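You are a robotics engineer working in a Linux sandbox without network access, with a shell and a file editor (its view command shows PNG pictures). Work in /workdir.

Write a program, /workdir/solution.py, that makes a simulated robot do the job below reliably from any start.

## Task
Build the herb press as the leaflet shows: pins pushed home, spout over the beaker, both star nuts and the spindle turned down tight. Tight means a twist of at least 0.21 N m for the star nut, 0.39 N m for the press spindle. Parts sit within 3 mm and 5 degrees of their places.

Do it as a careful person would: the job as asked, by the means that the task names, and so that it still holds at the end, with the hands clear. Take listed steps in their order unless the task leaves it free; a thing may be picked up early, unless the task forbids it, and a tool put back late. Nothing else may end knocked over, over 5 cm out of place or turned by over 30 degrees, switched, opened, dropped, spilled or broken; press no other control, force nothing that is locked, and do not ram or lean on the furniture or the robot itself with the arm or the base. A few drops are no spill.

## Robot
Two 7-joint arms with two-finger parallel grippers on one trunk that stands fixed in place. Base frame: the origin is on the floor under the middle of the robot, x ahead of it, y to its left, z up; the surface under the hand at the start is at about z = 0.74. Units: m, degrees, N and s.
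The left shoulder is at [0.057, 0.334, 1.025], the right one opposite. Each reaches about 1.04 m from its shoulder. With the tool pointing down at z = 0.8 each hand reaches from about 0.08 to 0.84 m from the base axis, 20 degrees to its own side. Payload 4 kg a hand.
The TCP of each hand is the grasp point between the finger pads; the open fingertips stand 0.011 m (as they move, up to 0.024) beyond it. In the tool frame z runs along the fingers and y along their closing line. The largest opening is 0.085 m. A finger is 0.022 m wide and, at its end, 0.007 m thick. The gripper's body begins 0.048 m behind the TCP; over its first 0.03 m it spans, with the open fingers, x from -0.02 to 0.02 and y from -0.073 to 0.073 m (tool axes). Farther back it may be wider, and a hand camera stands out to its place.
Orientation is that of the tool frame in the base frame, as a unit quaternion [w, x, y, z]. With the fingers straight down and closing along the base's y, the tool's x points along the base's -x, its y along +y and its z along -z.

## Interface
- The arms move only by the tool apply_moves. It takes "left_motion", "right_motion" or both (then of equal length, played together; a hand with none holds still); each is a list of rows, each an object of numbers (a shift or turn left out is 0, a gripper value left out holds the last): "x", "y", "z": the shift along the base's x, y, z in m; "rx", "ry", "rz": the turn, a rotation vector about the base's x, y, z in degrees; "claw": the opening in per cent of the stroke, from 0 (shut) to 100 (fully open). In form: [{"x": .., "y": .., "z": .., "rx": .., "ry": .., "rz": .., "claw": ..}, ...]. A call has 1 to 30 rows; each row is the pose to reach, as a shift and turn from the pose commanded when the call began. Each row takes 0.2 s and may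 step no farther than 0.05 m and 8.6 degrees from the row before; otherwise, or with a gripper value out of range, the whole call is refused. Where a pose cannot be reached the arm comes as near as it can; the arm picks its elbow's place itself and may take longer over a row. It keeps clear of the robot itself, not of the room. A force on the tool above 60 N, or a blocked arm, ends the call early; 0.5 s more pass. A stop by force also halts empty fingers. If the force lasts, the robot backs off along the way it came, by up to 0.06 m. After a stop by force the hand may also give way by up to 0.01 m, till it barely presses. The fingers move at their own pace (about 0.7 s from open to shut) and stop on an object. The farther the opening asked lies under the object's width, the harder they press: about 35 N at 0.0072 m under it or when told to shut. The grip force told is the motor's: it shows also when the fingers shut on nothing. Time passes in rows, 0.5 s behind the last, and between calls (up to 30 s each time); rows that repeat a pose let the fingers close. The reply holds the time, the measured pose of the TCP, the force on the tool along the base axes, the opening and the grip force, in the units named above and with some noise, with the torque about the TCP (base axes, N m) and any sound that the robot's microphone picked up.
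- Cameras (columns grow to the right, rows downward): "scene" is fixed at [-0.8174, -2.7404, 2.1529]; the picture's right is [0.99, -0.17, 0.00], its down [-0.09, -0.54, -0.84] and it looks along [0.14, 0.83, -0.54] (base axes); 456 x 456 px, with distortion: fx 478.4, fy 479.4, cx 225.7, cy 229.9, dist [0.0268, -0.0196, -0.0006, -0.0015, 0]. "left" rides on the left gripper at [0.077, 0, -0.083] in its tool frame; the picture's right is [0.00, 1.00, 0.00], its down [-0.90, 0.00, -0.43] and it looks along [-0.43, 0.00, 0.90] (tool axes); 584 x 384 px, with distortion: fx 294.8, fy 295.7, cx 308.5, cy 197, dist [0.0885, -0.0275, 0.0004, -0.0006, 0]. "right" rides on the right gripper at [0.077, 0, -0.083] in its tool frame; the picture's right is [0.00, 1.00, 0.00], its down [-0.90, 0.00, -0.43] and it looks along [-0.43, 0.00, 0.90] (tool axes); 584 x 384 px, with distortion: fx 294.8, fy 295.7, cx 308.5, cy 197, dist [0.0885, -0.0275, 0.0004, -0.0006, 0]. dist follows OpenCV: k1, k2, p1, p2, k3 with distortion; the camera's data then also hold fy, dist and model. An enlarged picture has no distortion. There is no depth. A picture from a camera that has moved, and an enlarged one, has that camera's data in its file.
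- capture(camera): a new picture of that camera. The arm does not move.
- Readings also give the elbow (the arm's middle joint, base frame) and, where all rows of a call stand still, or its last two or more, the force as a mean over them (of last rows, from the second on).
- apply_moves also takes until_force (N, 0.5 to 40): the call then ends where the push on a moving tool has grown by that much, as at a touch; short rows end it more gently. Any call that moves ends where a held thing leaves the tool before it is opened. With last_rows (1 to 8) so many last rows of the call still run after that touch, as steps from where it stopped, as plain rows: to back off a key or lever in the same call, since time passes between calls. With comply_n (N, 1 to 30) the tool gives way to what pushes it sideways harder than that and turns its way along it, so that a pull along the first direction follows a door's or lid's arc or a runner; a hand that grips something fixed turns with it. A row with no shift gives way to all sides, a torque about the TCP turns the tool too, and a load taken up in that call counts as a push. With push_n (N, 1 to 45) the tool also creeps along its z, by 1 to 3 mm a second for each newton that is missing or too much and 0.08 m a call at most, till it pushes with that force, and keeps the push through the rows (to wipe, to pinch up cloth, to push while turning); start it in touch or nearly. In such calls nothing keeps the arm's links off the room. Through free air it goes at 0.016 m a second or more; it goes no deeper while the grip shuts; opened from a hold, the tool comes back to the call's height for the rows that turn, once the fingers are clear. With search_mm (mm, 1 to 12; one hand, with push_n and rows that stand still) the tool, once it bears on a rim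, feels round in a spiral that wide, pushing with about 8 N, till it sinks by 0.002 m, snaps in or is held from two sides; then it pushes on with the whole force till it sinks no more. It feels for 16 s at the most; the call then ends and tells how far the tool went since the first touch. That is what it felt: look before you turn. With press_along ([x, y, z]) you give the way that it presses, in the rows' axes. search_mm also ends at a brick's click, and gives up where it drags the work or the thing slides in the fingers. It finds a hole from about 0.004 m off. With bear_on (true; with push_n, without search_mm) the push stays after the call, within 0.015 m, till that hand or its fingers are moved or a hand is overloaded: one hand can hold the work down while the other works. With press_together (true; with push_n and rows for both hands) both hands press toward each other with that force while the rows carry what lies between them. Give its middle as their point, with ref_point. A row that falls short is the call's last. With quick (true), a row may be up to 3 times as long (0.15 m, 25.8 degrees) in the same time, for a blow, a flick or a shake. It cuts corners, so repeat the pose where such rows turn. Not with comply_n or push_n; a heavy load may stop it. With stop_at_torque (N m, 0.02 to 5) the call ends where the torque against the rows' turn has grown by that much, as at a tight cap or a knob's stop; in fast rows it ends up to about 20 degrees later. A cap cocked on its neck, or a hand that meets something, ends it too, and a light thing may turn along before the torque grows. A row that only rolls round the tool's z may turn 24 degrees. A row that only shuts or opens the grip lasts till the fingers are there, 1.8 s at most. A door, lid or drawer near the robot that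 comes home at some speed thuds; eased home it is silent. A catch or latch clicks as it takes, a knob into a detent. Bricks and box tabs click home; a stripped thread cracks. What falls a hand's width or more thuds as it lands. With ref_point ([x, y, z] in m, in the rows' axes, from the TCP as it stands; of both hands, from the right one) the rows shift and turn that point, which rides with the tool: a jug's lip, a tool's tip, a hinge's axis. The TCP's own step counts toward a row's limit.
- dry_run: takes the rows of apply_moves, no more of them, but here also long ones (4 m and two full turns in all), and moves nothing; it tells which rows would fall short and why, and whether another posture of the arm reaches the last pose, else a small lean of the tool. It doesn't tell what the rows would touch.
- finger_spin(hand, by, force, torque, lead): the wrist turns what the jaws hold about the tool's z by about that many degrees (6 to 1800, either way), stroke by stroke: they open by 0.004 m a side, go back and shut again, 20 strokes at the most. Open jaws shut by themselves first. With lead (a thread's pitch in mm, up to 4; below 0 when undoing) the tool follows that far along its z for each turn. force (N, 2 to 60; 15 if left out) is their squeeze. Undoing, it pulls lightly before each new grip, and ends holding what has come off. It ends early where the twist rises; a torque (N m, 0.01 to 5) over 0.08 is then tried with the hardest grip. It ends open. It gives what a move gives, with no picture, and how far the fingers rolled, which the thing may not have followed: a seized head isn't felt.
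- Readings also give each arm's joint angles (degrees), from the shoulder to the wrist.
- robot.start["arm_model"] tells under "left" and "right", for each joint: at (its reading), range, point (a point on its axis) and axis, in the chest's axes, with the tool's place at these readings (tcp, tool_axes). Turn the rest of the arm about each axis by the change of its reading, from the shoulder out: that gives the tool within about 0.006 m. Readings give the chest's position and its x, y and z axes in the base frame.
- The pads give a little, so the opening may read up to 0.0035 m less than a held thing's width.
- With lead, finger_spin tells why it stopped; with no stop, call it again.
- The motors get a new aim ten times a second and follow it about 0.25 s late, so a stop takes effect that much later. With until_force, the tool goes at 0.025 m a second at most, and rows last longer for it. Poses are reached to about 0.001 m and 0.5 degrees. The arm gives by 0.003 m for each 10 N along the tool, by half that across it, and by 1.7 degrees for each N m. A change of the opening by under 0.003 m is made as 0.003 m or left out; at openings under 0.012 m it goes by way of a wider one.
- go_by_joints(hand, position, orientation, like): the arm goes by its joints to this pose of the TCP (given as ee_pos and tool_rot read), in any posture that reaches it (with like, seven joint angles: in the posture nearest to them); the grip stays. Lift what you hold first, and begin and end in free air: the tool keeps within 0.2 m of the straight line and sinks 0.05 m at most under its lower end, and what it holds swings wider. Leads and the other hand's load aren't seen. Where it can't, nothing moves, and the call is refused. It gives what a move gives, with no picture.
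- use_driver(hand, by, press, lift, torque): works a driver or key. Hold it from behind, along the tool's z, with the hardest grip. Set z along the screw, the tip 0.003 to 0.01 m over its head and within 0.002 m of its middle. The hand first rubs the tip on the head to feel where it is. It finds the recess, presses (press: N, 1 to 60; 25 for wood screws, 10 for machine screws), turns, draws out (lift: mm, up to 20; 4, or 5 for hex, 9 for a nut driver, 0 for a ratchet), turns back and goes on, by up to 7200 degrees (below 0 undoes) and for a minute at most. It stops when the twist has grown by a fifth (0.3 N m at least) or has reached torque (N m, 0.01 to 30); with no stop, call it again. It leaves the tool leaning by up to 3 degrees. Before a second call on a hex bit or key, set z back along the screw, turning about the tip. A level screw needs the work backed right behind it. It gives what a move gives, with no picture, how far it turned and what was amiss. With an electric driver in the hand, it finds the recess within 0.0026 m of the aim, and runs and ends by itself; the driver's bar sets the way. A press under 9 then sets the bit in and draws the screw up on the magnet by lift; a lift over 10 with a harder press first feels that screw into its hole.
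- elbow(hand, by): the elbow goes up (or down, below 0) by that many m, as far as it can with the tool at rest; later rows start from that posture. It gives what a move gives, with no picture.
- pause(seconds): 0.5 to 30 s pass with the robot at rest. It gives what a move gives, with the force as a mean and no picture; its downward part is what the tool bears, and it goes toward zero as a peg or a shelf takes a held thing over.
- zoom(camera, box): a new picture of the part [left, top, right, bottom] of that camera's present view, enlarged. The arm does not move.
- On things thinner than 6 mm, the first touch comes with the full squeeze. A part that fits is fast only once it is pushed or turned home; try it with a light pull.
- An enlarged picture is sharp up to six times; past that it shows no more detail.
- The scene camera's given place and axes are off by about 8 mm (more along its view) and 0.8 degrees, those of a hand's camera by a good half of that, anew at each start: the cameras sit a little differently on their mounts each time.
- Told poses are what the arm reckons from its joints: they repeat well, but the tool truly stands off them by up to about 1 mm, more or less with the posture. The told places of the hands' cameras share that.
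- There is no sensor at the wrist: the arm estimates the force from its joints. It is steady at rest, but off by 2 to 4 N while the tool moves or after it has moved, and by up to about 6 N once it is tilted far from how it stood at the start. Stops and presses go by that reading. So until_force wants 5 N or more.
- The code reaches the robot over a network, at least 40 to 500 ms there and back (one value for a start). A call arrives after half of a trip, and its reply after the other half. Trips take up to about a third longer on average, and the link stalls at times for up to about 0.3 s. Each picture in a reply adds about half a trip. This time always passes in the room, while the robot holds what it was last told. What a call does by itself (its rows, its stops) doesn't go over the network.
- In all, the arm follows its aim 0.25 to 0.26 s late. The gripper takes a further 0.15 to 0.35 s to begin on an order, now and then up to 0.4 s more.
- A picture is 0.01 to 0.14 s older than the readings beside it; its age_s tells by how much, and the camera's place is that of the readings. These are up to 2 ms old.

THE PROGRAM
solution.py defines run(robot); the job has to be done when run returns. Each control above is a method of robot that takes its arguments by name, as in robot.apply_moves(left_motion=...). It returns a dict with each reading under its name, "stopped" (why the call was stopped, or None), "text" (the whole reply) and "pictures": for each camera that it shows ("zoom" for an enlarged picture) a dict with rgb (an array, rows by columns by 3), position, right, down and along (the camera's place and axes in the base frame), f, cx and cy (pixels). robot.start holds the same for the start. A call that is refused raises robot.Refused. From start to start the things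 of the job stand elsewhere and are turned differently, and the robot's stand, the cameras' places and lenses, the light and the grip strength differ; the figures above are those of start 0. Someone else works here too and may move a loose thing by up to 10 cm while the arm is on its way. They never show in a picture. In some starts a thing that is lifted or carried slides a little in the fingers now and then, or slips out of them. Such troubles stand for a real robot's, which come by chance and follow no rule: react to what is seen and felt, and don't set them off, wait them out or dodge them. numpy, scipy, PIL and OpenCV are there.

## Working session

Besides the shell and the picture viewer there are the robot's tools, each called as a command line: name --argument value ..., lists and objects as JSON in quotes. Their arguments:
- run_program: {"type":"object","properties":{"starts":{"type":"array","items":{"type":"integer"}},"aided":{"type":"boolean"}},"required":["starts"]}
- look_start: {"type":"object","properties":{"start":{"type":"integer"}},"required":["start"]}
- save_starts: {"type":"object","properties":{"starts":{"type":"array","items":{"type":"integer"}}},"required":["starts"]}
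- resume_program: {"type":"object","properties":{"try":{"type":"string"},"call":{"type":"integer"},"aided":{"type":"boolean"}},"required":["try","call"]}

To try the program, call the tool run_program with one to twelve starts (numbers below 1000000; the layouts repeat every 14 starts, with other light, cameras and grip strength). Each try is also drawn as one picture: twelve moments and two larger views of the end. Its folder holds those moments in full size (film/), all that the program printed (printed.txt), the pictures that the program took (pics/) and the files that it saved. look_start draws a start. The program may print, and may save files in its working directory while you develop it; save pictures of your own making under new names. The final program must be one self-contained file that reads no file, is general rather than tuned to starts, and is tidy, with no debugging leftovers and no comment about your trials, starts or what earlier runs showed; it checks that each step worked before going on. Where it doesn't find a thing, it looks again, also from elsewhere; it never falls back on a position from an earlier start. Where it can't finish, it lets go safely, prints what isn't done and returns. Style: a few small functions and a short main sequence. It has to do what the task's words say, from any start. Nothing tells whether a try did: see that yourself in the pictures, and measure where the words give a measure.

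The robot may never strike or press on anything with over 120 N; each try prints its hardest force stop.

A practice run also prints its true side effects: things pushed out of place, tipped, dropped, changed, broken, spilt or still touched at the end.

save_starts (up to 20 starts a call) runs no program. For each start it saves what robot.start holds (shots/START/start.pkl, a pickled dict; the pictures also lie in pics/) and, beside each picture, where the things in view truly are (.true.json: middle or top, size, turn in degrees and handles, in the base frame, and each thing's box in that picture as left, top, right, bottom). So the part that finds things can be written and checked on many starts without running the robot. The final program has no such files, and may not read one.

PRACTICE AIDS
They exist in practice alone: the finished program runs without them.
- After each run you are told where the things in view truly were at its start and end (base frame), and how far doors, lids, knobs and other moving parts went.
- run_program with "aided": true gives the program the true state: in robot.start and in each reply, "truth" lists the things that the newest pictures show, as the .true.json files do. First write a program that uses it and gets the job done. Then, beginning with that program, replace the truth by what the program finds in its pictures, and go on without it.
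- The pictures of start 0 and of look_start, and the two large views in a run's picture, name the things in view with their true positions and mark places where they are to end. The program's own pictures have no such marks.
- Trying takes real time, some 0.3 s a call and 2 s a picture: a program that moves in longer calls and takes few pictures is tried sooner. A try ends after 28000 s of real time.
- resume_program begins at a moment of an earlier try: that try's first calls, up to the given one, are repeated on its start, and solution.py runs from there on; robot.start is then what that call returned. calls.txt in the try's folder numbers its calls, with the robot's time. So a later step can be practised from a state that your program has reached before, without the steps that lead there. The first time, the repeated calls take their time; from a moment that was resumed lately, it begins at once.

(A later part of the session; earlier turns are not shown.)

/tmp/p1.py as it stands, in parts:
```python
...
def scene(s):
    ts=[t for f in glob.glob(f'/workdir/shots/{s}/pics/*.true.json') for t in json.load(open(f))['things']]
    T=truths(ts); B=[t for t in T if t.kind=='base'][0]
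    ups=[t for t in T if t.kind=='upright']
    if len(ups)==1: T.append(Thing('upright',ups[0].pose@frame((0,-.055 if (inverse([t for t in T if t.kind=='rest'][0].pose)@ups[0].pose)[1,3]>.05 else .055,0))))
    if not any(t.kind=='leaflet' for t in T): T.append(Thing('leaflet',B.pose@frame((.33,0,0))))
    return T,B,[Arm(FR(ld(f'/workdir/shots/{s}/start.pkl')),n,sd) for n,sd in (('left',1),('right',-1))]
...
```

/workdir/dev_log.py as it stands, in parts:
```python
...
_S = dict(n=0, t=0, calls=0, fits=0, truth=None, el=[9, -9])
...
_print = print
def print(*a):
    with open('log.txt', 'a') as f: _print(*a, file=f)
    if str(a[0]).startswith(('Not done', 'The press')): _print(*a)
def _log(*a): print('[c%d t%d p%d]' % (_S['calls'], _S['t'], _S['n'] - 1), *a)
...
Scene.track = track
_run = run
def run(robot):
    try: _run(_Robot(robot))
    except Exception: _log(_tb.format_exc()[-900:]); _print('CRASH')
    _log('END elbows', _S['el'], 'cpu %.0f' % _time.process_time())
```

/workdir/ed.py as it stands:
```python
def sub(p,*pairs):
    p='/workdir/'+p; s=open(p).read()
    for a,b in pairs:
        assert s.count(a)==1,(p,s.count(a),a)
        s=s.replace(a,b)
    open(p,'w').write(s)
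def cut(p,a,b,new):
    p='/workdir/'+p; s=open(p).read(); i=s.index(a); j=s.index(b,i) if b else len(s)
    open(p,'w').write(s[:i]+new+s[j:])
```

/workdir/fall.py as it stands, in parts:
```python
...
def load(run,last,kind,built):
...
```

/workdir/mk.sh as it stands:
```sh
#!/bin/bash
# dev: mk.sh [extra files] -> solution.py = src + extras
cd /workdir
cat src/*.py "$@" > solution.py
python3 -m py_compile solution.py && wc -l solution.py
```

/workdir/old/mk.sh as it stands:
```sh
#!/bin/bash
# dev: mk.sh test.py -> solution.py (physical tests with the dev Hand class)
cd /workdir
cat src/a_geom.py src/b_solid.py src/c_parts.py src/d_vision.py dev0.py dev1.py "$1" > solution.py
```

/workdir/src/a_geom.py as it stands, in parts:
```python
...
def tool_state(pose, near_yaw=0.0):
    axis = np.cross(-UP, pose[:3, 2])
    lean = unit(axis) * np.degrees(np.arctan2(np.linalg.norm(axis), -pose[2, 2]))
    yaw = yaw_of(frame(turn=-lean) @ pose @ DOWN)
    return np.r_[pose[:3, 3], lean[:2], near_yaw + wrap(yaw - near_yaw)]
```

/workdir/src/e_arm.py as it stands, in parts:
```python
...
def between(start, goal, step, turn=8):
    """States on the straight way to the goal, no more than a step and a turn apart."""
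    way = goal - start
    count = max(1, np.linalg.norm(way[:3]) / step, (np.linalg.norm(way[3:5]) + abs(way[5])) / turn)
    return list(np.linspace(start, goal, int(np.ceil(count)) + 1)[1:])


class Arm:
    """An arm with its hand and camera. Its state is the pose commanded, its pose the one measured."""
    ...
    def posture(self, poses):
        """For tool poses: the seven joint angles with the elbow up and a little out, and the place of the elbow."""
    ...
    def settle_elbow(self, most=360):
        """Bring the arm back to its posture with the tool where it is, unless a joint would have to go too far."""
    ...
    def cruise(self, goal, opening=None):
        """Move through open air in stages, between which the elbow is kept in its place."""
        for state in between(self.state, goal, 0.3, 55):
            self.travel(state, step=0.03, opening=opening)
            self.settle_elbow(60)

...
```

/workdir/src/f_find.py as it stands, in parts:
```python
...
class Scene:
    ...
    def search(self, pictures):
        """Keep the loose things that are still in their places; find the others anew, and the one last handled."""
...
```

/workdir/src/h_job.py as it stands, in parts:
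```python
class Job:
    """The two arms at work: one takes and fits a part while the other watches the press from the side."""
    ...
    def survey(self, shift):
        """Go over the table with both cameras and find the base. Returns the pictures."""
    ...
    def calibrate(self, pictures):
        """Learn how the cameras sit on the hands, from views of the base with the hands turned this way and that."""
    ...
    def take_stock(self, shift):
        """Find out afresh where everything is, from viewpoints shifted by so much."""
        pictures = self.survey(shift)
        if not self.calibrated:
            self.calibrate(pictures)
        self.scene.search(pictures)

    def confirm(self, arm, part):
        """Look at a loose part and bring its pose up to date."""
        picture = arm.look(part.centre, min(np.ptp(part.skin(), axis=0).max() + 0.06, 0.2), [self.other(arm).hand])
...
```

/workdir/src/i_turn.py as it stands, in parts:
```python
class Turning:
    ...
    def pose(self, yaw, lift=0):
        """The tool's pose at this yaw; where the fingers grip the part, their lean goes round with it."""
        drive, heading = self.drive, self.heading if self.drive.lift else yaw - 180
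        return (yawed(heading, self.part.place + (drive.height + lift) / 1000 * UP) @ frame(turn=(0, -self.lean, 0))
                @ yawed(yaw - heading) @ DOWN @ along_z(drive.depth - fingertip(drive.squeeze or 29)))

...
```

```bash
cd /workdir && grep -H "does not reach" runs/04[015]*/log.txt | cut -c1-160 | head -20; ls runs/049_start126 runs/049_start126/film; ls runs/049_start126/pics | head -8; ls runs/049_start126/pics | wc -l; cat runs/049_start126/printed.txt
```

```text
runs/049_start126:
calls.txt
film
film.png
pics
printed.txt
solution.py

runs/049_start126/film:
00_0s.png
01_74s.png
02_125s.png
03_278s.png
04_429s.png
05_735s.png
06_912s.png
07_1247s.png
08_1535s.png
09_2095s.png
10_2447s.png
11_2728s.png
000_left.json
000_left.png
000_right.json
000_right.png
000_scene.json
000_scene.png
024_zoom.json
024_zoom.png
444
Trouble: the left arm does not reach.
Trouble: the spindle has slipped out of the fingers.
Trouble: the left arm does not reach.
The press is built; the nuts and the spindle are tight.
```

View /workdir/runs/049_start126/film.png

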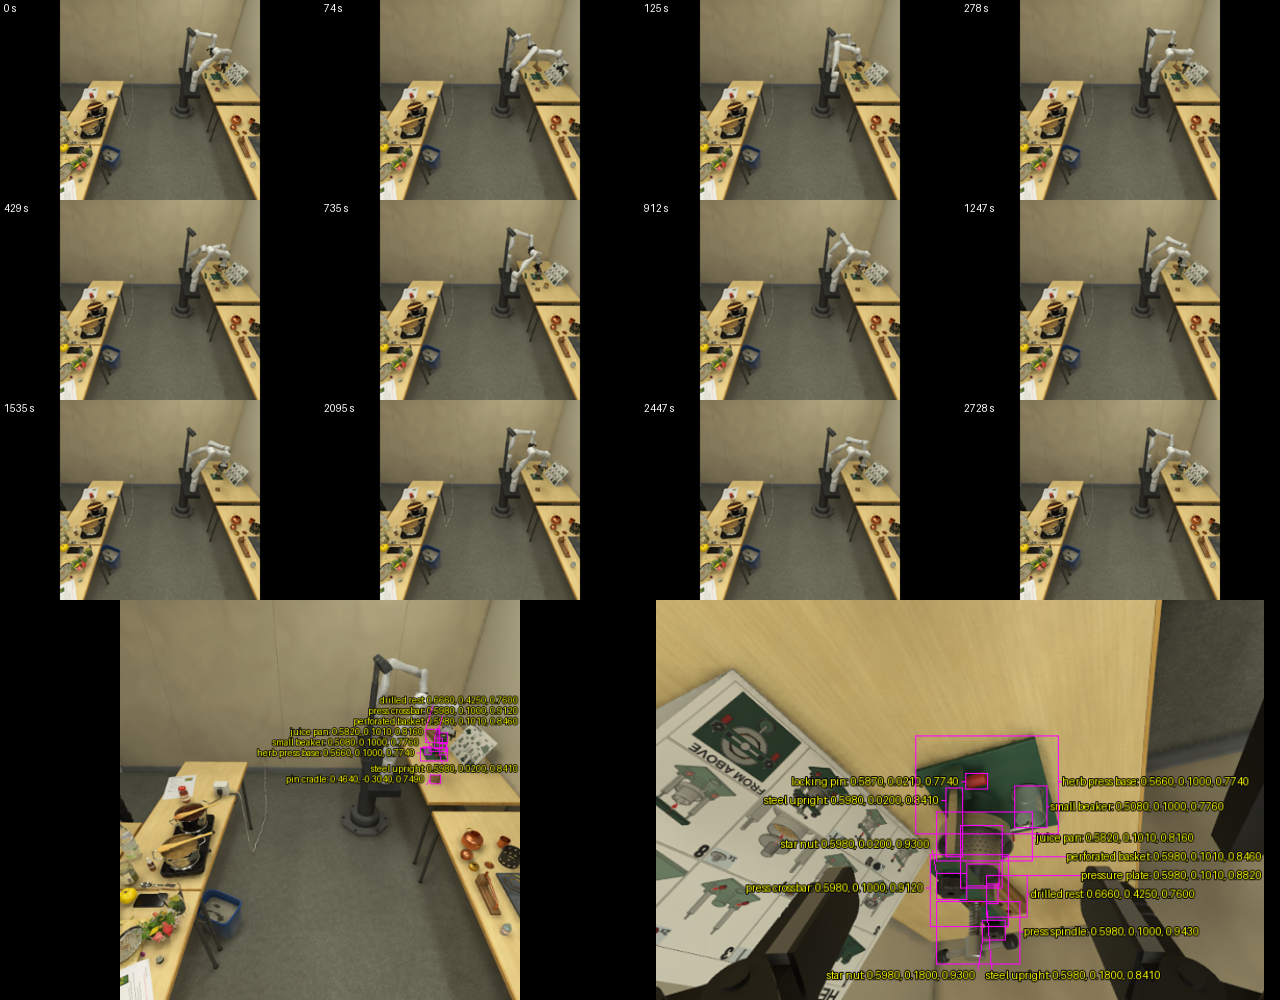

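```bash
cd /workdir && cat > /tmp/seq.py <<'E'
import json,glob,sys,os,numpy as np
run=sys.argv[1]
calls={int(l.split()[0]):l.split()[1:] for l in open(f'runs/{run}/calls.txt')}
out=[]
for f in sorted(glob.glob(f'runs/{run}/pics/*zoom.json'),key=lambda f:int(os.path.basename(f).split('_')[0])):
    d=json.load(open(f)); n=int(os.path.basename(f).split('_')[0])
    if d['position'][2]>1.15: out.append(f"{n}@{calls[n][0]}s {np.round(d['position'],2)}")
print('\n'.join(out))
E
python3 /tmp/seq.py 049_start126 | paste - - - ; echo; python3 /tmp/seq.py 049_start128 | paste - - -; sed -n 1,30p runs/049_start126/calls.txt | paste - - - - -
```

```text
24@41.7s [0.41 0.22 1.21]	28@47.6s [0.51 0.07 1.21]	31@52.3s [0.72 0.1  1.21]
36@57.5s [0.72 0.42 1.21]	41@65.4s [0.42 0.48 1.21]	45@70.1s [0.51 0.36 1.21]
49@76.0s [ 0.41 -0.22  1.21]	52@81.9s [ 0.51 -0.07  1.21]	56@86.0s [ 0.71 -0.1   1.21]
61@97.0s [ 0.72 -0.42  1.21]	66@104.5s [ 0.41 -0.48  1.21]	70@109.9s [ 0.5  -0.36  1.21]
188@332.1s [0.42 0.22 1.21]	191@337.3s [0.5  0.07 1.21]	195@343.7s [0.72 0.1  1.21]
199@363.7s [0.72 0.42 1.21]	203@370.6s [0.42 0.48 1.21]	207@376.4s [0.51 0.36 1.21]
211@383.0s [ 0.41 -0.22  1.21]	214@387.4s [ 0.5  -0.07  1.21]	217@390.6s [ 0.71 -0.1   1.21]
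222@399.6s [ 0.71 -0.42  1.21]	227@407.6s [ 0.41 -0.48  1.21]	232@416.1s [ 0.5  -0.36  1.21]
1085@2113.9s [0.42 0.22 1.21]	1088@2118.3s [0.51 0.07 1.21]	1091@2123.8s [0.72 0.1  1.21]
1095@2132.5s [0.72 0.42 1.21]	1100@2139.7s [0.42 0.48 1.21]	1103@2143.7s [0.51 0.36 1.21]
1106@2147.6s [ 0.41 -0.22  1.21]	1109@2152.0s [ 0.5  -0.07  1.21]	1112@2156.5s [ 0.71 -0.1   1.21]
1116@2164.1s [ 0.71 -0.42  1.21]	1120@2170.1s [ 0.42 -0.48  1.21]	1123@2174.0s [ 0.5  -0.36  1.21]
1152@2256.6s [0.39 0.24 1.21]	1155@2259.7s [0.49 0.09 1.21]	1158@2266.3s [0.69 0.12 1.21]
1162@2274.0s [0.7  0.44 1.21]	1167@2285.0s [0.4  0.5  1.21]	1171@2291.0s [0.49 0.38 1.21]
1174@2296.2s [ 0.39 -0.24  1.21]	1177@2300.9s [ 0.48 -0.09  1.21]	1180@2304.0s [ 0.69 -0.12  1.21]
1184@2311.9s [ 0.69 -0.44  1.21]	1189@2318.3s [ 0.39 -0.5   1.21]	1193@2325.2s [ 0.48 -0.38  1.21]

27@42.7s [0.41 0.22 1.21]	30@48.0s [0.5  0.07 1.21]	34@53.6s [0.71 0.1  1.21]
39@60.5s [0.71 0.42 1.21]	44@67.9s [0.41 0.48 1.21]	49@74.1s [0.5  0.36 1.21]
53@79.6s [ 0.41 -0.22  1.21]	56@83.2s [ 0.5  -0.07  1.21]	60@90.5s [ 0.71 -0.1   1.21]
65@102.2s [ 0.71 -0.42  1.21]	70@109.8s [ 0.42 -0.48  1.21]	75@116.4s [ 0.5  -0.36  1.21]
424@744.1s [0.41 0.22 1.21]	428@754.8s [0.5  0.07 1.21]	431@763.5s [0.71 0.1  1.21]
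435@768.4s [0.71 0.42 1.21]	439@774.4s [0.41 0.48 1.21]	442@778.9s [0.5  0.36 1.21]
445@784.0s [ 0.42 -0.22  1.21]	448@790.5s [ 0.51 -0.07  1.21]	451@793.3s [ 0.71 -0.1   1.21]
456@802.5s [ 0.71 -0.42  1.21]	460@810.1s [ 0.41 -0.48  1.21]	463@816.5s [ 0.5  -0.36  1.21]
645@1139.2s [0.41 0.22 1.21]	648@1143.2s [0.5  0.07 1.21]	651@1146.6s [0.71 0.1  1.21]
655@1152.3s [0.71 0.42 1.21]	660@1159.0s [0.41 0.48 1.21]	664@1164.8s [0.5  0.36 1.21]
667@1167.6s [ 0.41 -0.22  1.21]	670@1174.3s [ 0.5  -0.07  1.21]	673@1179.9s [ 0.71 -0.1   1.21]
677@1184.7s [ 0.71 -0.42  1.21]	681@1192.4s [ 0.42 -0.48  1.21]	684@1199.8s [ 0.51 -0.36  1.21]
991@1805.9s [0.41 0.22 1.21]	994@1810.2s [0.5  0.07 1.21]	997@1813.8s [0.71 0.1  1.21]
1001@1821.1s [0.71 0.42 1.21]	1005@1828.1s [0.41 0.48 1.21]	1008@1831.9s [0.5  0.36 1.21]
1012@1838.0s [ 0.42 -0.22  1.21]	1015@1841.6s [ 0.5  -0.07  1.21]	1018@1845.0s [ 0.71 -0.1   1.21]
1022@1850.5s [ 0.71 -0.42  1.21]	1026@1857.1s [ 0.41 -0.48  1.21]	1030@1893.7s [ 0.51 -0.36  1.21]
1053@1932.7s [0.39 0.24 1.21]	1056@1939.8s [0.48 0.09 1.21]	1059@1946.0s [0.69 0.12 1.21]
1063@1951.0s [0.69 0.44 1.21]	1068@1956.1s [0.39 0.5  1.21]	1072@1959.7s [0.48 0.38 1.21]
1075@1963.2s [ 0.39 -0.24  1.21]	1078@1970.3s [ 0.49 -0.09  1.21]	1081@1973.5s [ 0.7  -0.12  1.21]
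1085@1978.8s [ 0.69 -0.44  1.21]	1089@1985.3s [ 0.4  -0.5   1.21]	1094@1990.5s [ 0.48 -0.38  1.21]
1 0.9 s apply_moves	2 2.9 s apply_moves	3 5.0 s apply_moves	4 7.1 s apply_moves	5 9.1 s apply_moves
6 10.1 s apply_moves	7 14.2 s go_by_joints	8 15.2 s apply_moves	9 17.2 s apply_moves	10 19.2 s apply_moves
11 21.5 s go_by_joints	12 23.6 s apply_moves	13 25.2 s go_by_joints	14 27.2 s apply_moves	15 28.8 s go_by_joints
16 29.8 s apply_moves	17 32.2 s apply_moves	18 33.5 s pause	19 33.9 s zoom	20 36.1 s apply_moves
21 37.5 s pause	22 37.8 s zoom	23 40.4 s apply_moves	24 41.7 s pause	25 42.0 s zoom
26 44.2 s apply_moves	27 46.3 s apply_moves	28 47.6 s pause	29 47.9 s zoom	30 50.1 s apply_moves
```

```bash
cd /workdir && sed -n 105,185p runs/049_start126/calls.txt | awk '{printf "%s:%s:%s  ", $1,$2,substr($4,1,5)} END{print ""}'; cat > t/reach.py <<'E'


_H = []
_note = Arm.note
def _noted(self, reply):
    _note(self, reply)
    _H.append((self.name, _S['calls'], self.pose[:3, 3].round(3), tool_state(self.pose, getattr(self, 'state', [0] * 6)[5])[3:].round(), self.joints, self.posture(self.pose)[0].round(), reply[self.name + '_elbow'], reply.get('text', '').split('time:')[0][:400]))
Arm.note = _noted
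class _End(Exception): pass
def _stop(job):
    _print(_tb.format_exc()[-1500:] if 0 else '')
    for h in _H[-14:]: _print(*h)
    raise _End
Job.clear = _stop
_mount = Job.mount
def _m(job, step):
    if len(job.scene.built) >= 2: raise _End
    _mount(job, step)
Job.mount = _m
E
./mk.sh dev_log.py t/reach.py
```

```text
105:200.9:apply  106:201.9:apply  107:203.2:pause  108:203.5:zoom  109:206.6:apply  110:207.9:pause  111:208.2:zoom  112:210.8:apply  113:213.0:apply  114:214.4:pause  115:214.7:zoom  116:217.7:apply  117:219.0:pause  118:219.3:zoom  119:220.8:pause  120:221.2:zoom  121:223.0:apply  122:225.2:apply  123:226.5:pause  124:226.8:zoom  125:228.3:pause  126:228.6:zoom  127:233.2:apply  128:234.5:pause  129:234.9:zoom  130:236.4:pause  131:236.7:zoom  132:238.2:apply  133:243.0:apply  134:246.6:apply  135:248.6:apply  136:250.4:apply  137:252.4:apply  138:253.7:pause  139:254.1:zoom  140:255.6:pause  141:255.9:zoom  142:258.7:apply  143:261.0:apply  144:263.4:apply  145:264.4:apply  146:267.1:apply  147:268.1:apply  148:273.1:go_by  149:274.1:apply  150:276.2:apply  151:278.2:apply  152:280.2:apply  153:281.2:apply  154:283.7:apply  155:285.0:pause  156:285.3:zoom  157:287.5:apply  158:288.8:pause  159:289.1:zoom  160:291.9:apply  161:293.2:pause  162:293.6:zoom  163:295.7:apply  164:297.8:apply  165:299.1:pause  166:299.4:zoom  167:301.6:apply  168:303.7:apply  169:305.1:pause  170:305.4:zoom  171:307.4:apply  172:308.7:pause  173:309.0:zoom  174:311.6:apply  175:313.6:go_by  176:314.9:pause  177:315.3:zoom  178:318.2:apply  179:319.5:pause  180:319.8:zoom  181:322.4:apply  182:323.7:pause  183:324.1:zoom  184:326.2:apply  185:328.3:apply  
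1536 solution.py
```

run_program --starts '[126]'

```text
start 126: the program ran to its end; ended at 263 s after 144 calls; force stops 0; side effects: none; picture: runs/050_start126/film.png
truly, at the start (base frame, m): steel upright middle [0.653, 0.509, 0.838], turned -81.0 degrees; locking pin middle [0.478, -0.28, 0.757], turned -109.0 degrees; steel upright middle [0.662, 0.455, 0.838], turned -81.0 degrees; locking pin middle [0.46, -0.333, 0.757], turned -109.0 degrees; small beaker middle [0.415, -0.012, 0.765], turned 7.0 degrees; juice pan middle [0.591, -0.12, 0.756], turned -95.0 degrees; perforated basket middle [0.611, -0.25, 0.775], turned 106.0 degrees; pressure plate middle [0.438, -0.144, 0.756], turned -110.0 degrees; press crossbar middle [0.374, 0.134, 0.748], turned -102.0 degrees; star nut middle [0.599, 0.266, 0.75], turned -150.0 degrees; star nut middle [0.773, 0.265, 0.75], turned 130.0 degrees; press spindle middle [0.502, 0.419, 0.751], turned -108.0 degrees; pin cradle middle [0.464, -0.305, 0.749], turned -109.0 degrees; herb press base middle [0.565, 0.1, 0.774], turned -90.0 degrees; leaflet middle [0.85, 0.012, 0.873], turned -86.0 degrees
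truly, at the end (base frame, m): steel upright middle [0.653, 0.509, 0.838], turned -81.0 degrees; steel upright middle [0.598, 0.18, 0.841], turned -92.0 degrees; small beaker middle [0.415, -0.012, 0.765], turned 7.0 degrees; juice pan middle [0.591, -0.12, 0.756], turned -95.0 degrees; perforated basket middle [0.611, -0.25, 0.775], turned 106.0 degrees; pressure plate middle [0.438, -0.144, 0.756], turned -110.0 degrees; press crossbar middle [0.374, 0.134, 0.748], turned -102.0 degrees; star nut middle [0.599, 0.266, 0.75], turned -150.0 degrees; star nut middle [0.773, 0.265, 0.75], turned 130.0 degrees; press spindle middle [0.502, 0.42, 0.751], turned -108.0 degrees; drilled rest middle [0.666, 0.425, 0.76], turned -81.0 degrees; pin cradle middle [0.464, -0.305, 0.749], turned -109.0 degrees; herb press base middle [0.565, 0.1, 0.774], turned -90.0 degrees

left 127 [0.6  0.18 0.99] [-0.  0. 92.] [-139.0, -48.4, -114.4, 63.8, -43.0, 90.9, 102.0] [ -2.  40. -36.  65.  23.  81.  57.] [0.2911, 0.1101, 1.3] 
left 128 [0.6  0.18 0.99] [-0.  0. 92.] [-139.1, -48.4, -114.4, 63.8, -43.0, 90.9, 102.0] [ -2.  40. -36.  65.  23.  81.  57.] [0.2911, 0.1101, 1.3] 
right 130 [ 0.5  -0.18  1.04] [  24.   -8. -290.] [-35.4, 21.4, -53.4, 95.5, -4.3, 57.3, -121.8] [ -41.   23.  -63.   97.    0.   57. -127.] [0.1771, -0.4229, 1.418] 
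left 132 [0.6  0.18 0.99] [ 0. -0. 93.] [-139.0, -48.5, -114.2, 63.5, -43.1, 91.2, 101.0] [ -2.  40. -36.  65.  23.  82.  57.] [0.291, 0.1098, 1.2991] 
left 133 [0.6  0.18 0.95] [ 0. -0. 93.] [-138.2, -50.6, -114.8, 68.0, -44.7, 86.4, 103.0] [ -2.  42. -36.  70.  24.  76.  55.] [0.296, 0.1001, 1.2871] 
left 134 [0.6  0.18 0.94] [-0.  0. 93.] [-138.1, -51.6, -115.3, 70.2, -45.8, 84.1, 104.2] [ -3.  43. -36.  72.  24.  73.  55.] [0.2979, 0.0969, 1.2822] 
left 135 [0.6  0.18 0.94] [-0.  0. 93.] [-138.1, -51.6, -115.3, 70.2, -45.8, 84.2, 104.2] [ -3.  43. -36.  72.  24.  73.  55.] [0.2979, 0.0969, 1.2822] 
left 136 [0.6  0.18 0.95] [-0. -0. 93.] [-138.3, -50.4, -114.7, 68.1, -45.0, 86.6, 103.2] [ -3.  41. -36.  70.  23.  76.  56.] [0.295, 0.101, 1.2878] 
left 137 [0.6  0.18 1.01] [-0. -0. 93.] [-139.5, -47.9, -113.5, 61.9, -43.4, 93.2, 100.8] [ -2.  39. -36.  63.  22.  83.  57.] [0.291, 0.114, 1.3019] 
left 138 [0.6  0.18 1.  ] [-0.  0. 93.] [-139.5, -48.0, -113.6, 62.0, -43.4, 93.2, 100.8] [ -2.  39. -36.  63.  22.  83.  57.] [0.291, 0.114, 1.3019] 
right 140 [ 0.5  -0.18  1.04] [  24.   -8. -290.] [-35.4, 21.4, -53.4, 95.5, -4.3, 57.3, -121.8] [ -41.   23.  -63.   97.    0.   57. -127.] [0.1771, -0.4221, 1.418] 
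left 142 [0.6  0.18 1.  ] [-0.  0. 93.] [-139.5, -48.0, -113.6, 62.0, -43.4, 93.2, 100.8] [ -2.  39. -36.  63.  22.  83.  57.] [0.291, 0.114, 1.3019] 
left 143 [0.63 0.34 1.  ] [ -0.   0. 141.] [-155.6, -52.2, -106.2, 60.6, -49.9, 96.4, 72.2] [-18.  41. -35.  62.  22.  83.  26.] [0.361, 0.1791, 1.2779] 
left 144 [0.65 0.5  0.99] [  0.   0. 186.] [-175.6, -64.1, -87.9, 46.0, -72.0, 109.1, 38.8] [-27.  48. -31.  48.  23.  89.  -2.] [0.4389, 0.2889, 1.2028] 
CRASH
```

```bash
cd /workdir && cat > t/elb.py <<'E'


def run(robot):
    job = Job(robot)
    note = Arm.note
    def logged(self, reply):
        note(self, reply)
        if self.name == "left" and hasattr(self, "state") and np.abs(self.pose - getattr(self, "seen", 0)).max() + np.abs(np.subtract(self.joints, getattr(self, "sj", 0))).max() / 100 > 0.03:
            print(self.pose[:3, 3].round(2), np.round(self.joints).astype(int), self.posture(self.pose)[0].round().astype(int)[:3], round(reply["left_elbow"][1], 2))
            self.seen, self.sj = self.pose, self.joints
    Arm.note = logged
    job.arms[1].cruise = lambda *a: None
    pictures = job.survey(0)
    print("calibrate")
    job.arms = job.arms[:1] * 2
    job.other = lambda arm: arm
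    with suppress(Failed):
        job.calibrate(pictures)
E
./mk.sh t/elb.py
```

```text
1441 solution.py
```

run_program --starts '[126]'

```text
start 126: the program ran to its end; ended at 155 s after 92 calls; force stops 0; side effects: none; picture: runs/051_start126/film.png
truly, at the start (base frame, m): steel upright middle [0.653, 0.509, 0.838], turned -81.0 degrees; locking pin middle [0.478, -0.28, 0.757], turned -109.0 degrees; steel upright middle [0.662, 0.455, 0.838], turned -81.0 degrees; locking pin middle [0.46, -0.333, 0.757], turned -109.0 degrees; small beaker middle [0.415, -0.012, 0.765], turned 7.0 degrees; juice pan middle [0.591, -0.12, 0.756], turned -95.0 degrees; perforated basket middle [0.611, -0.25, 0.775], turned 106.0 degrees; pressure plate middle [0.438, -0.144, 0.756], turned -110.0 degrees; press crossbar middle [0.374, 0.134, 0.748], turned -102.0 degrees; star nut middle [0.599, 0.266, 0.75], turned -150.0 degrees; star nut middle [0.773, 0.265, 0.75], turned 130.0 degrees; press spindle middle [0.502, 0.419, 0.751], turned -108.0 degrees; pin cradle middle [0.464, -0.305, 0.749], turned -109.0 degrees; herb press base middle [0.565, 0.1, 0.774], turned -90.0 degrees; leaflet middle [0.85, 0.012, 0.873], turned -86.0 degrees
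truly, at the end (base frame, m): steel upright middle [0.653, 0.509, 0.838], turned -81.0 degrees; locking pin middle [0.478, -0.28, 0.757], turned -109.0 degrees; steel upright middle [0.662, 0.455, 0.838], turned -81.0 degrees; locking pin middle [0.46, -0.333, 0.757], turned -109.0 degrees; small beaker middle [0.415, -0.012, 0.765], turned 7.0 degrees; juice pan middle [0.591, -0.12, 0.756], turned -95.0 degrees; perforated basket middle [0.611, -0.25, 0.775], turned 106.0 degrees; pressure plate middle [0.438, -0.144, 0.756], turned -110.0 degrees; press crossbar middle [0.374, 0.134, 0.748], turned -102.0 degrees; star nut middle [0.599, 0.266, 0.75], turned -150.0 degrees; star nut middle [0.773, 0.265, 0.75], turned 130.0 degrees; press spindle middle [0.502, 0.419, 0.751], turned -108.0 degrees; pin cradle middle [0.464, -0.305, 0.749], turned -109.0 degrees; drilled rest middle [0.666, 0.425, 0.76], turned -81.0 degrees; herb press base middle [0.565, 0.1, 0.774], turned -90.0 degrees
6   40] [-34  30 -43] 0.23
[0.53 0.45 1.1 ] [-145  -20 -101   93  -39   66   50] [-78  18 -77] 0.23
[0.38 0.48 1.1 ] [-105  -15  -49  109  -35   69   65] [-140   22 -127] 0.22
[0.47 0.36 1.1 ] [-106  -24  -68  104  -40   68   46] [ -95   19 -112] 0.15
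calibrate
[0.47 0.29 1.07] [-92 -19 -74 109 -34  57  75] [ -79   22 -109] 0.18
[0.46 0.21 1.03] [-88 -13 -89 113 -27  45 102] [ -60   24 -102] 0.23
[0.46 0.14 1.  ] [-100  -14 -112  115  -27   37  136] [-39  26 -90] 0.22
[0.45 0.15 0.99] [ -91  -14 -101  120  -35   34  108] [-44  28 -96] 0.22
[0.45 0.15 0.99] [-85 -16 -92 124 -48  31  85] [ -48   30 -100] 0.21
[0.44 0.16 0.99] [-81 -18 -85 129 -61  30  63] [ -51   31 -104] 0.2
[0.52 0.13 1.02] [-112  -37 -100   90  -46   72   40] [-13  25 -54] 0.09
[0.5  0.14 1.01] [-106  -38  -90   99  -52   70   15] [-24  24 -66] 0.07
[0.49 0.15 1.01] [-102  -41  -82  107  -59   69  -10] [-36  25 -79] 0.06
[0.47 0.17 1.  ] [-99 -43 -75 114 -65  70 -34] [-45  26 -90] 0.04
[0.47 0.26 1.05] [-101  -30  -72  111  -49   65    4] [ -72   23 -104] 0.11
[0.47 0.36 1.1 ] [-100  -17  -71  104  -31   62   37] [ -95   19 -112] 0.2
[0.47 0.29 1.07] [-86 -12 -75 109 -24  52  64] [ -79   22 -109] 0.23
[0.46 0.21 1.03] [-90  -8 -97 113 -16  43  91] [ -60   24 -102] 0.27
[0.46 0.21 1.03] [-56  24 -96 112  42  52  33] [ -60   24 -102] 0.47
[0.45 0.14 1.  ] [-36  31 -90 114  55  53  56] [-39  26 -90] 0.47
[0.45 0.15 1.  ] [-42  22 -86 119  49  40  25] [-45  28 -97] 0.44
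[0.45 0.16 0.99] [-46  13 -81 124  39  27  -1] [ -49   29 -101] 0.4
[0.45 0.15 0.99] [-46  29 -95 124  64  43 -25] [ -49   29 -101] 0.48
[0.44 0.16 0.99] [-54  19 -92 128  60  28 -57] [ -53   31 -105] 0.45
[0.44 0.16 0.99] [-50  30 -99 128  72  42 -68] [ -52   31 -105] 0.5
[0.52 0.13 1.02] [-22  42 -84  90  52  75 -41] [-14  25 -55] 0.44
[0.52 0.13 1.02] [-13  27 -55  90  28  61 -23] [-14  25 -55] 0.38
[0.5  0.14 1.02] [-13  19 -47  99  21  51 -51] [-25  24 -66] 0.37
[0.5  0.14 1.02] [-21  24 -61  98  30  55 -59] [-24  24 -66] 0.4
[0.49 0.15 1.01] [-23  16 -55 107  22  43 -86] [-36  24 -80] 0.38
[0.49 0.16 1.01] [-32  24 -73 106  37  49 -98] [-36  24 -79] 0.43
[0.47 0.17 1.  ] [ -37   15  -68  115   27   37 -122] [-46  26 -91] 0.4
[0.47 0.17 1.  ] [ -43   25  -84  114   45   45 -139] [-46  26 -91] 0.46
[0.47 0.27 1.05] [ -62   35 -106  111   52   64  -97] [ -73   23 -105] 0.54
[0.47 0.36 1.1 ] [ -69   45 -119  104   58   83  -52] [ -95   19 -112] 0.61
[0.47 0.36 1.1 ] [ -91   19 -105  104   27   58  -20] [ -95   19 -112] 0.46
```

```bash
cd /workdir && head -24 runs/051_start126/printed.txt; for r in runs/045_*; do echo $r $(grep -c JOINTS $r/log.txt); done
```

```text
[0.41 0.2  1.1 ] [  2  10 -22  87   4  84 156] [-33  18 -72] 0.33
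[0.42 0.26 1.1 ] [ -1   8 -14  88   2  84 122] [-44  18 -74] 0.34
[0.43 0.31 1.1 ] [-3  8 -6 88  1 84 87] [-51  18 -73] 0.34
[0.44 0.37 1.1 ] [-5 10  1 86  0 84 51] [-56  19 -69] 0.34
[0.45 0.42 1.1 ] [-6 12  9 83 -2 85 15] [-57  20 -63] 0.35
[0.45 0.42 1.1 ] [-53  21 -59  81  18  88  -4] [-57  20 -63] 0.45
[0.38 0.22 1.1 ] [-56 -28 -49 112 -26  63  12] [ -77   24 -134] 0.17
[0.47 0.07 1.1 ] [-85 -34 -87  89 -33  68  -3] [ -7  19 -69] 0.09
[0.68 0.1  1.1 ] [-129  -45 -107   56  -46   77    4] [  8  36 -37] 0.09
[0.68 0.26 1.1 ] [-140  -39 -108   68  -47   73   24] [-16  30 -44] 0.15
[0.68 0.42 1.1 ] [-160  -37 -113   67  -50   76   40] [-34  30 -43] 0.23
[0.53 0.45 1.1 ] [-145  -20 -101   93  -39   66   50] [-78  18 -77] 0.23
[0.38 0.48 1.1 ] [-105  -15  -49  109  -35   69   65] [-140   22 -127] 0.22
[0.47 0.36 1.1 ] [-106  -24  -68  104  -40   68   46] [ -95   19 -112] 0.15
calibrate
[0.47 0.29 1.07] [-92 -19 -74 109 -34  57  75] [ -79   22 -109] 0.18
[0.46 0.21 1.03] [-88 -13 -89 113 -27  45 102] [ -60   24 -102] 0.23
[0.46 0.14 1.  ] [-100  -14 -112  115  -27   37  136] [-39  26 -90] 0.22
[0.45 0.15 0.99] [ -91  -14 -101  120  -35   34  108] [-44  28 -96] 0.22
[0.45 0.15 0.99] [-85 -16 -92 124 -48  31  85] [ -48   30 -100] 0.21
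[0.44 0.16 0.99] [-81 -18 -85 129 -61  30  63] [ -51   31 -104] 0.2
[0.52 0.13 1.02] [-112  -37 -100   90  -46   72   40] [-13  25 -54] 0.09
[0.5  0.14 1.01] [-106  -38  -90   99  -52   70   15] [-24  24 -66] 0.07
[0.49 0.15 1.01] [-102  -41  -82  107  -59   69  -10] [-36  25 -79] 0.06
runs/045_start105 0
runs/045_start106 0
runs/045_start107 0
runs/045_start108 0
runs/045_start109 0
runs/045_start110 0
runs/045_start111 0
runs/045_start116 0
```

```bash
cd /workdir && python3 - <<'E'
from ed import *
sub('src/e_arm.py', ("between(self.state, goal, 0.3, 55)", "between(self.state, goal, 0.14, 55)"))
sub('src/h_job.py', ("""            self.calibrate(pictures)
        self.scene.search(pictures)
""", """            self.calibrate(pictures)
        for arm in self.arms:
            arm.settle_elbow()
        self.scene.search(pictures)
"""))
sub('dev_log.py', ("_run = run\n", """_settle = Arm.settle_elbow
def _settled(a, most=360):
    j = a.posture(a.pose)[0]; d = np.abs(j - a.joints).max(); _S['set'] = _S.get('set', 0) + (16 < d < most)
    if d > 50: _log('POSTURE', 'skipped' if d >= most else 'reset', a.name, [f.name for f in _tb.extract_stack()[-7:-1] if f.name != 'new'], a.load and a.load.kind, a.pose[:3, 3], np.round(a.joints), j.round())
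    _settle(a, most)
Arm.settle_elbow = _settled
_run = run
"""), ("'cpu %.0f' % _time.process_time())", "'settles', _S.get('set'), 'cpu %.0f' % _time.process_time())"))
E
cat > t/elb.py <<'E'


def run(robot):
    job = Job(robot)
    note = Arm.note
    def logged(self, reply):
        note(self, reply)
        if self.name == "left" and hasattr(self, "state") and np.abs(self.pose - getattr(self, "seen", 0)).max() + np.abs(np.subtract(self.joints, getattr(self, "sj", 0))).max() / 100 > 0.03:
            with open("log.txt", "a") as f: print(self.pose[:3, 3].round(2), np.round(self.joints).astype(int)[:3], self.posture(self.pose)[0].round().astype(int)[:3], int(np.abs(self.posture(self.pose)[0] - self.joints).max()), round(reply["left_elbow"][1], 2), file=f)
            self.seen, self.sj = self.pose, self.joints
    Arm.note = logged
    job.arms[1].cruise = lambda *a: None
    job.scene.find_press = lambda *a: 1
    for shift in (0, 0.04, -0.04):
        job.survey(shift)
E
./mk.sh t/elb.py
```

```text
1440 solution.py
```

run_program --starts '[126]'

```text
start 126: the program ran to its end; ended at 212 s after 151 calls; force stops 0; side effects: none; picture: runs/052_start126/film.png
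truly, at the start (base frame, m): steel upright middle [0.653, 0.509, 0.838], turned -81.0 degrees; locking pin middle [0.478, -0.28, 0.757], turned -109.0 degrees; steel upright middle [0.662, 0.455, 0.838], turned -81.0 degrees; locking pin middle [0.46, -0.333, 0.757], turned -109.0 degrees; small beaker middle [0.415, -0.012, 0.765], turned 7.0 degrees; juice pan middle [0.591, -0.12, 0.756], turned -95.0 degrees; perforated basket middle [0.611, -0.25, 0.775], turned 106.0 degrees; pressure plate middle [0.438, -0.144, 0.756], turned -110.0 degrees; press crossbar middle [0.374, 0.134, 0.748], turned -102.0 degrees; star nut middle [0.599, 0.266, 0.75], turned -150.0 degrees; star nut middle [0.773, 0.265, 0.75], turned 130.0 degrees; press spindle middle [0.502, 0.419, 0.751], turned -108.0 degrees; pin cradle middle [0.464, -0.305, 0.749], turned -109.0 degrees; herb press base middle [0.565, 0.1, 0.774], turned -90.0 degrees; leaflet middle [0.85, 0.012, 0.873], turned -86.0 degrees
truly, at the end (base frame, m): steel upright middle [0.653, 0.509, 0.838], turned -81.0 degrees; locking pin middle [0.478, -0.28, 0.757], turned -109.0 degrees; steel upright middle [0.662, 0.455, 0.838], turned -81.0 degrees; locking pin middle [0.46, -0.333, 0.757], turned -109.0 degrees; small beaker middle [0.415, -0.012, 0.765], turned 7.0 degrees; juice pan middle [0.591, -0.12, 0.756], turned -95.0 degrees; perforated basket middle [0.611, -0.25, 0.775], turned 106.0 degrees; pressure plate middle [0.438, -0.144, 0.756], turned -110.0 degrees; press crossbar middle [0.374, 0.134, 0.748], turned -102.0 degrees; star nut middle [0.599, 0.266, 0.75], turned -150.0 degrees; star nut middle [0.773, 0.265, 0.75], turned 130.0 degrees; press spindle middle [0.502, 0.419, 0.751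], turned -108.0 degrees; pin cradle middle [0.464, -0.305, 0.749], turned -109.0 degrees; drilled rest middle [0.666, 0.425, 0.76], turned -81.0 degrees; herb press base middle [0.565, 0.1, 0.774], turned -90.0 degrees
```

```bash
cd /workdir && cat $(ls -d runs/05*_start126 | tail -1)/log.txt | paste - -
```

```text
[0.41 0.2  1.1 ] [  2  10 -22] [-33  18 -72] 50 0.33	[0.42 0.26 1.1 ] [ -1   8 -14] [-44  18 -74] 60 0.34
[0.43 0.31 1.1 ] [-3  8 -6] [-51  18 -73] 66 0.34	[0.44 0.37 1.1 ] [-5 10  1] [-56  19 -70] 70 0.34
[0.45 0.42 1.1 ] [-6 12  9] [-57  20 -63] 72 0.35	[0.45 0.42 1.1 ] [-54  21 -59] [-57  20 -63] 4 0.45
[0.41 0.32 1.1 ] [-66  -5 -61] [ -88   18 -112] 50 0.3	[0.41 0.32 1.1 ] [ -82   17 -103] [ -87   17 -111] 7 0.45
[0.38 0.22 1.1 ] [ -95   17 -137] [ -77   24 -134] 17 0.44	[0.38 0.22 1.1 ] [ -74   23 -128] [ -77   24 -134] 6 0.49
[0.43 0.14 1.1 ] [-63  -2 -96] [ -44   18 -104] 29 0.32	[0.43 0.15 1.1 ] [-40  17 -96] [ -44   19 -104] 8 0.41
[0.47 0.07 1.1 ] [ -7  24 -74] [ -7  19 -69] 5 0.36	[0.58 0.08 1.1 ] [ -5  34 -68] [  2  26 -50] 18 0.36
[0.58 0.08 1.1 ] [  2  27 -50] [  1  26 -50] 1 0.33	[0.68 0.1  1.1 ] [  6  39 -45] [  8  36 -37] 8 0.31
[0.68 0.21 1.1 ] [-11  34 -49] [ -8  31 -42] 7 0.38	[0.68 0.31 1.1 ] [-26  33 -53] [-23  29 -44] 8 0.44
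[0.68 0.42 1.1 ] [-38  35 -55] [-34  30 -43] 12 0.48	[0.58 0.44 1.1 ] [-59  24 -64] [-59  21 -62] 4 0.48
[0.48 0.46 1.1 ] [-95  14 -85] [-100   18  -97] 12 0.42	[0.38 0.48 1.1 ] [-133   24 -120] [-140   22 -127] 7 0.44
[0.43 0.42 1.1 ] [-128   15 -120] [-119   21 -123] 14 0.4	[0.47 0.36 1.1 ] [-120    5 -116] [ -95   19 -112] 27 0.35
[0.47 0.36 1.1 ] [ -91   19 -105] [ -95   19 -112] 7 0.46	[0.45 0.42 1.1 ] [-60  28 -77] [-57  20 -64] 13 0.5
[0.4  0.34 1.1 ] [ -96   18 -113] [ -99   19 -120] 7 0.45	[0.34 0.26 1.1 ] [-110   24 -150] [ -93   29 -149] 16 0.48
[0.34 0.26 1.1 ] [ -90   28 -143] [ -93   28 -149] 6 0.53	[0.39 0.18 1.1 ] [ -81   13 -128] [ -64   22 -126] 17 0.42
[0.38 0.18 1.1 ] [ -62   21 -120] [ -64   22 -127] 6 0.46	[0.43 0.11 1.1 ] [-23  14 -80] [-29  18 -92] 12 0.38
[0.54 0.13 1.1 ] [-15  26 -70] [-13  21 -63] 7 0.39	[0.64 0.14 1.1 ] [ -9  37 -64] [ -2  29 -44] 19 0.38
[0.64 0.14 1.1 ] [ -2  31 -45] [ -2  29 -44] 1 0.34	[0.64 0.25 1.1 ] [-18  27 -47] [-20  26 -50] 2 0.39
[0.64 0.35 1.1 ] [-34  26 -50] [-35  25 -51] 1 0.44	[0.64 0.46 1.1 ] [-46  30 -52] [-45  27 -48] 4 0.48
[0.54 0.48 1.1 ] [-69  18 -62] [-74  19 -70] 8 0.45	[0.44 0.5  1.1 ] [-111    3  -78] [-116   18 -103] 27 0.34
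[0.44 0.5  1.1 ] [-111   19  -97] [-116   18 -104] 6 0.45	[0.34 0.52 1.1 ] [-137   30 -119] [-153   22 -126] 16 0.46
[0.34 0.52 1.1 ] [-147   23 -119] [-153   22 -126] 7 0.41	[0.38 0.46 1.1 ] [-146   17 -127] [-137   22 -129] 13 0.38
[0.43 0.4  1.1 ] [-144   10 -133] [-115   21 -124] 28 0.36	[0.43 0.4  1.1 ] [-111   22 -118] [-116   21 -124] 6 0.46
[0.45 0.42 1.1 ] [-59  26 -73] [-57  20 -63] 9 0.49	[0.43 0.3  1.1 ] [-71  10 -87] [ -75   17 -101] 14 0.4
[0.42 0.18 1.1 ] [ -83    6 -120] [ -58   20 -115] 25 0.37	[0.42 0.18 1.1 ] [ -55   18 -108] [ -59   20 -115] 7 0.44
[0.46 0.1  1.1 ] [-17  21 -78] [-20  18 -79] 3 0.38	[0.51 0.03 1.1 ] [  4  31 -68] [  8  24 -54] 13 0.33
[0.62 0.05 1.1 ] [  5  40 -64] [ 12  32 -41] 22 0.31	[0.61 0.04 1.1 ] [ 13  33 -40] [ 12  32 -41] 1 0.29
[0.72 0.06 1.1 ] [ 16  46 -37] [ 17  44 -31] 5 0.25	[0.72 0.17 1.1 ] [  0  40 -41] [  2  38 -36] 5 0.34
[0.72 0.27 1.1 ] [-14  37 -44] [-12  35 -38] 6 0.4	[0.72 0.38 1.1 ] [-26  37 -45] [-24  35 -38] 7 0.45
[0.62 0.4  1.1 ] [-43  25 -52] [-45  24 -54] 2 0.45	[0.52 0.42 1.1 ] [-68  11 -62] [-81  18 -86] 23 0.4
[0.52 0.42 1.1 ] [-76  18 -80] [-81  18 -85] 5 0.46	[0.42 0.44 1.1 ] [-119   21 -116] [-124   21 -123] 6 0.45
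[0.46 0.38 1.1 ] [-107   11 -107] [-100   19 -113] 16 0.4	[0.46 0.38 1.1 ] [ -96   19 -106] [-100   19 -113] 6 0.46
[0.51 0.32 1.1 ] [-67  14 -83] [-73  18 -96] 12 0.42	
```

```bash
cd /workdir && ./mk.sh dev_log.py && cp -r src old/src_ctx11c
```

```text
1525 solution.py
```

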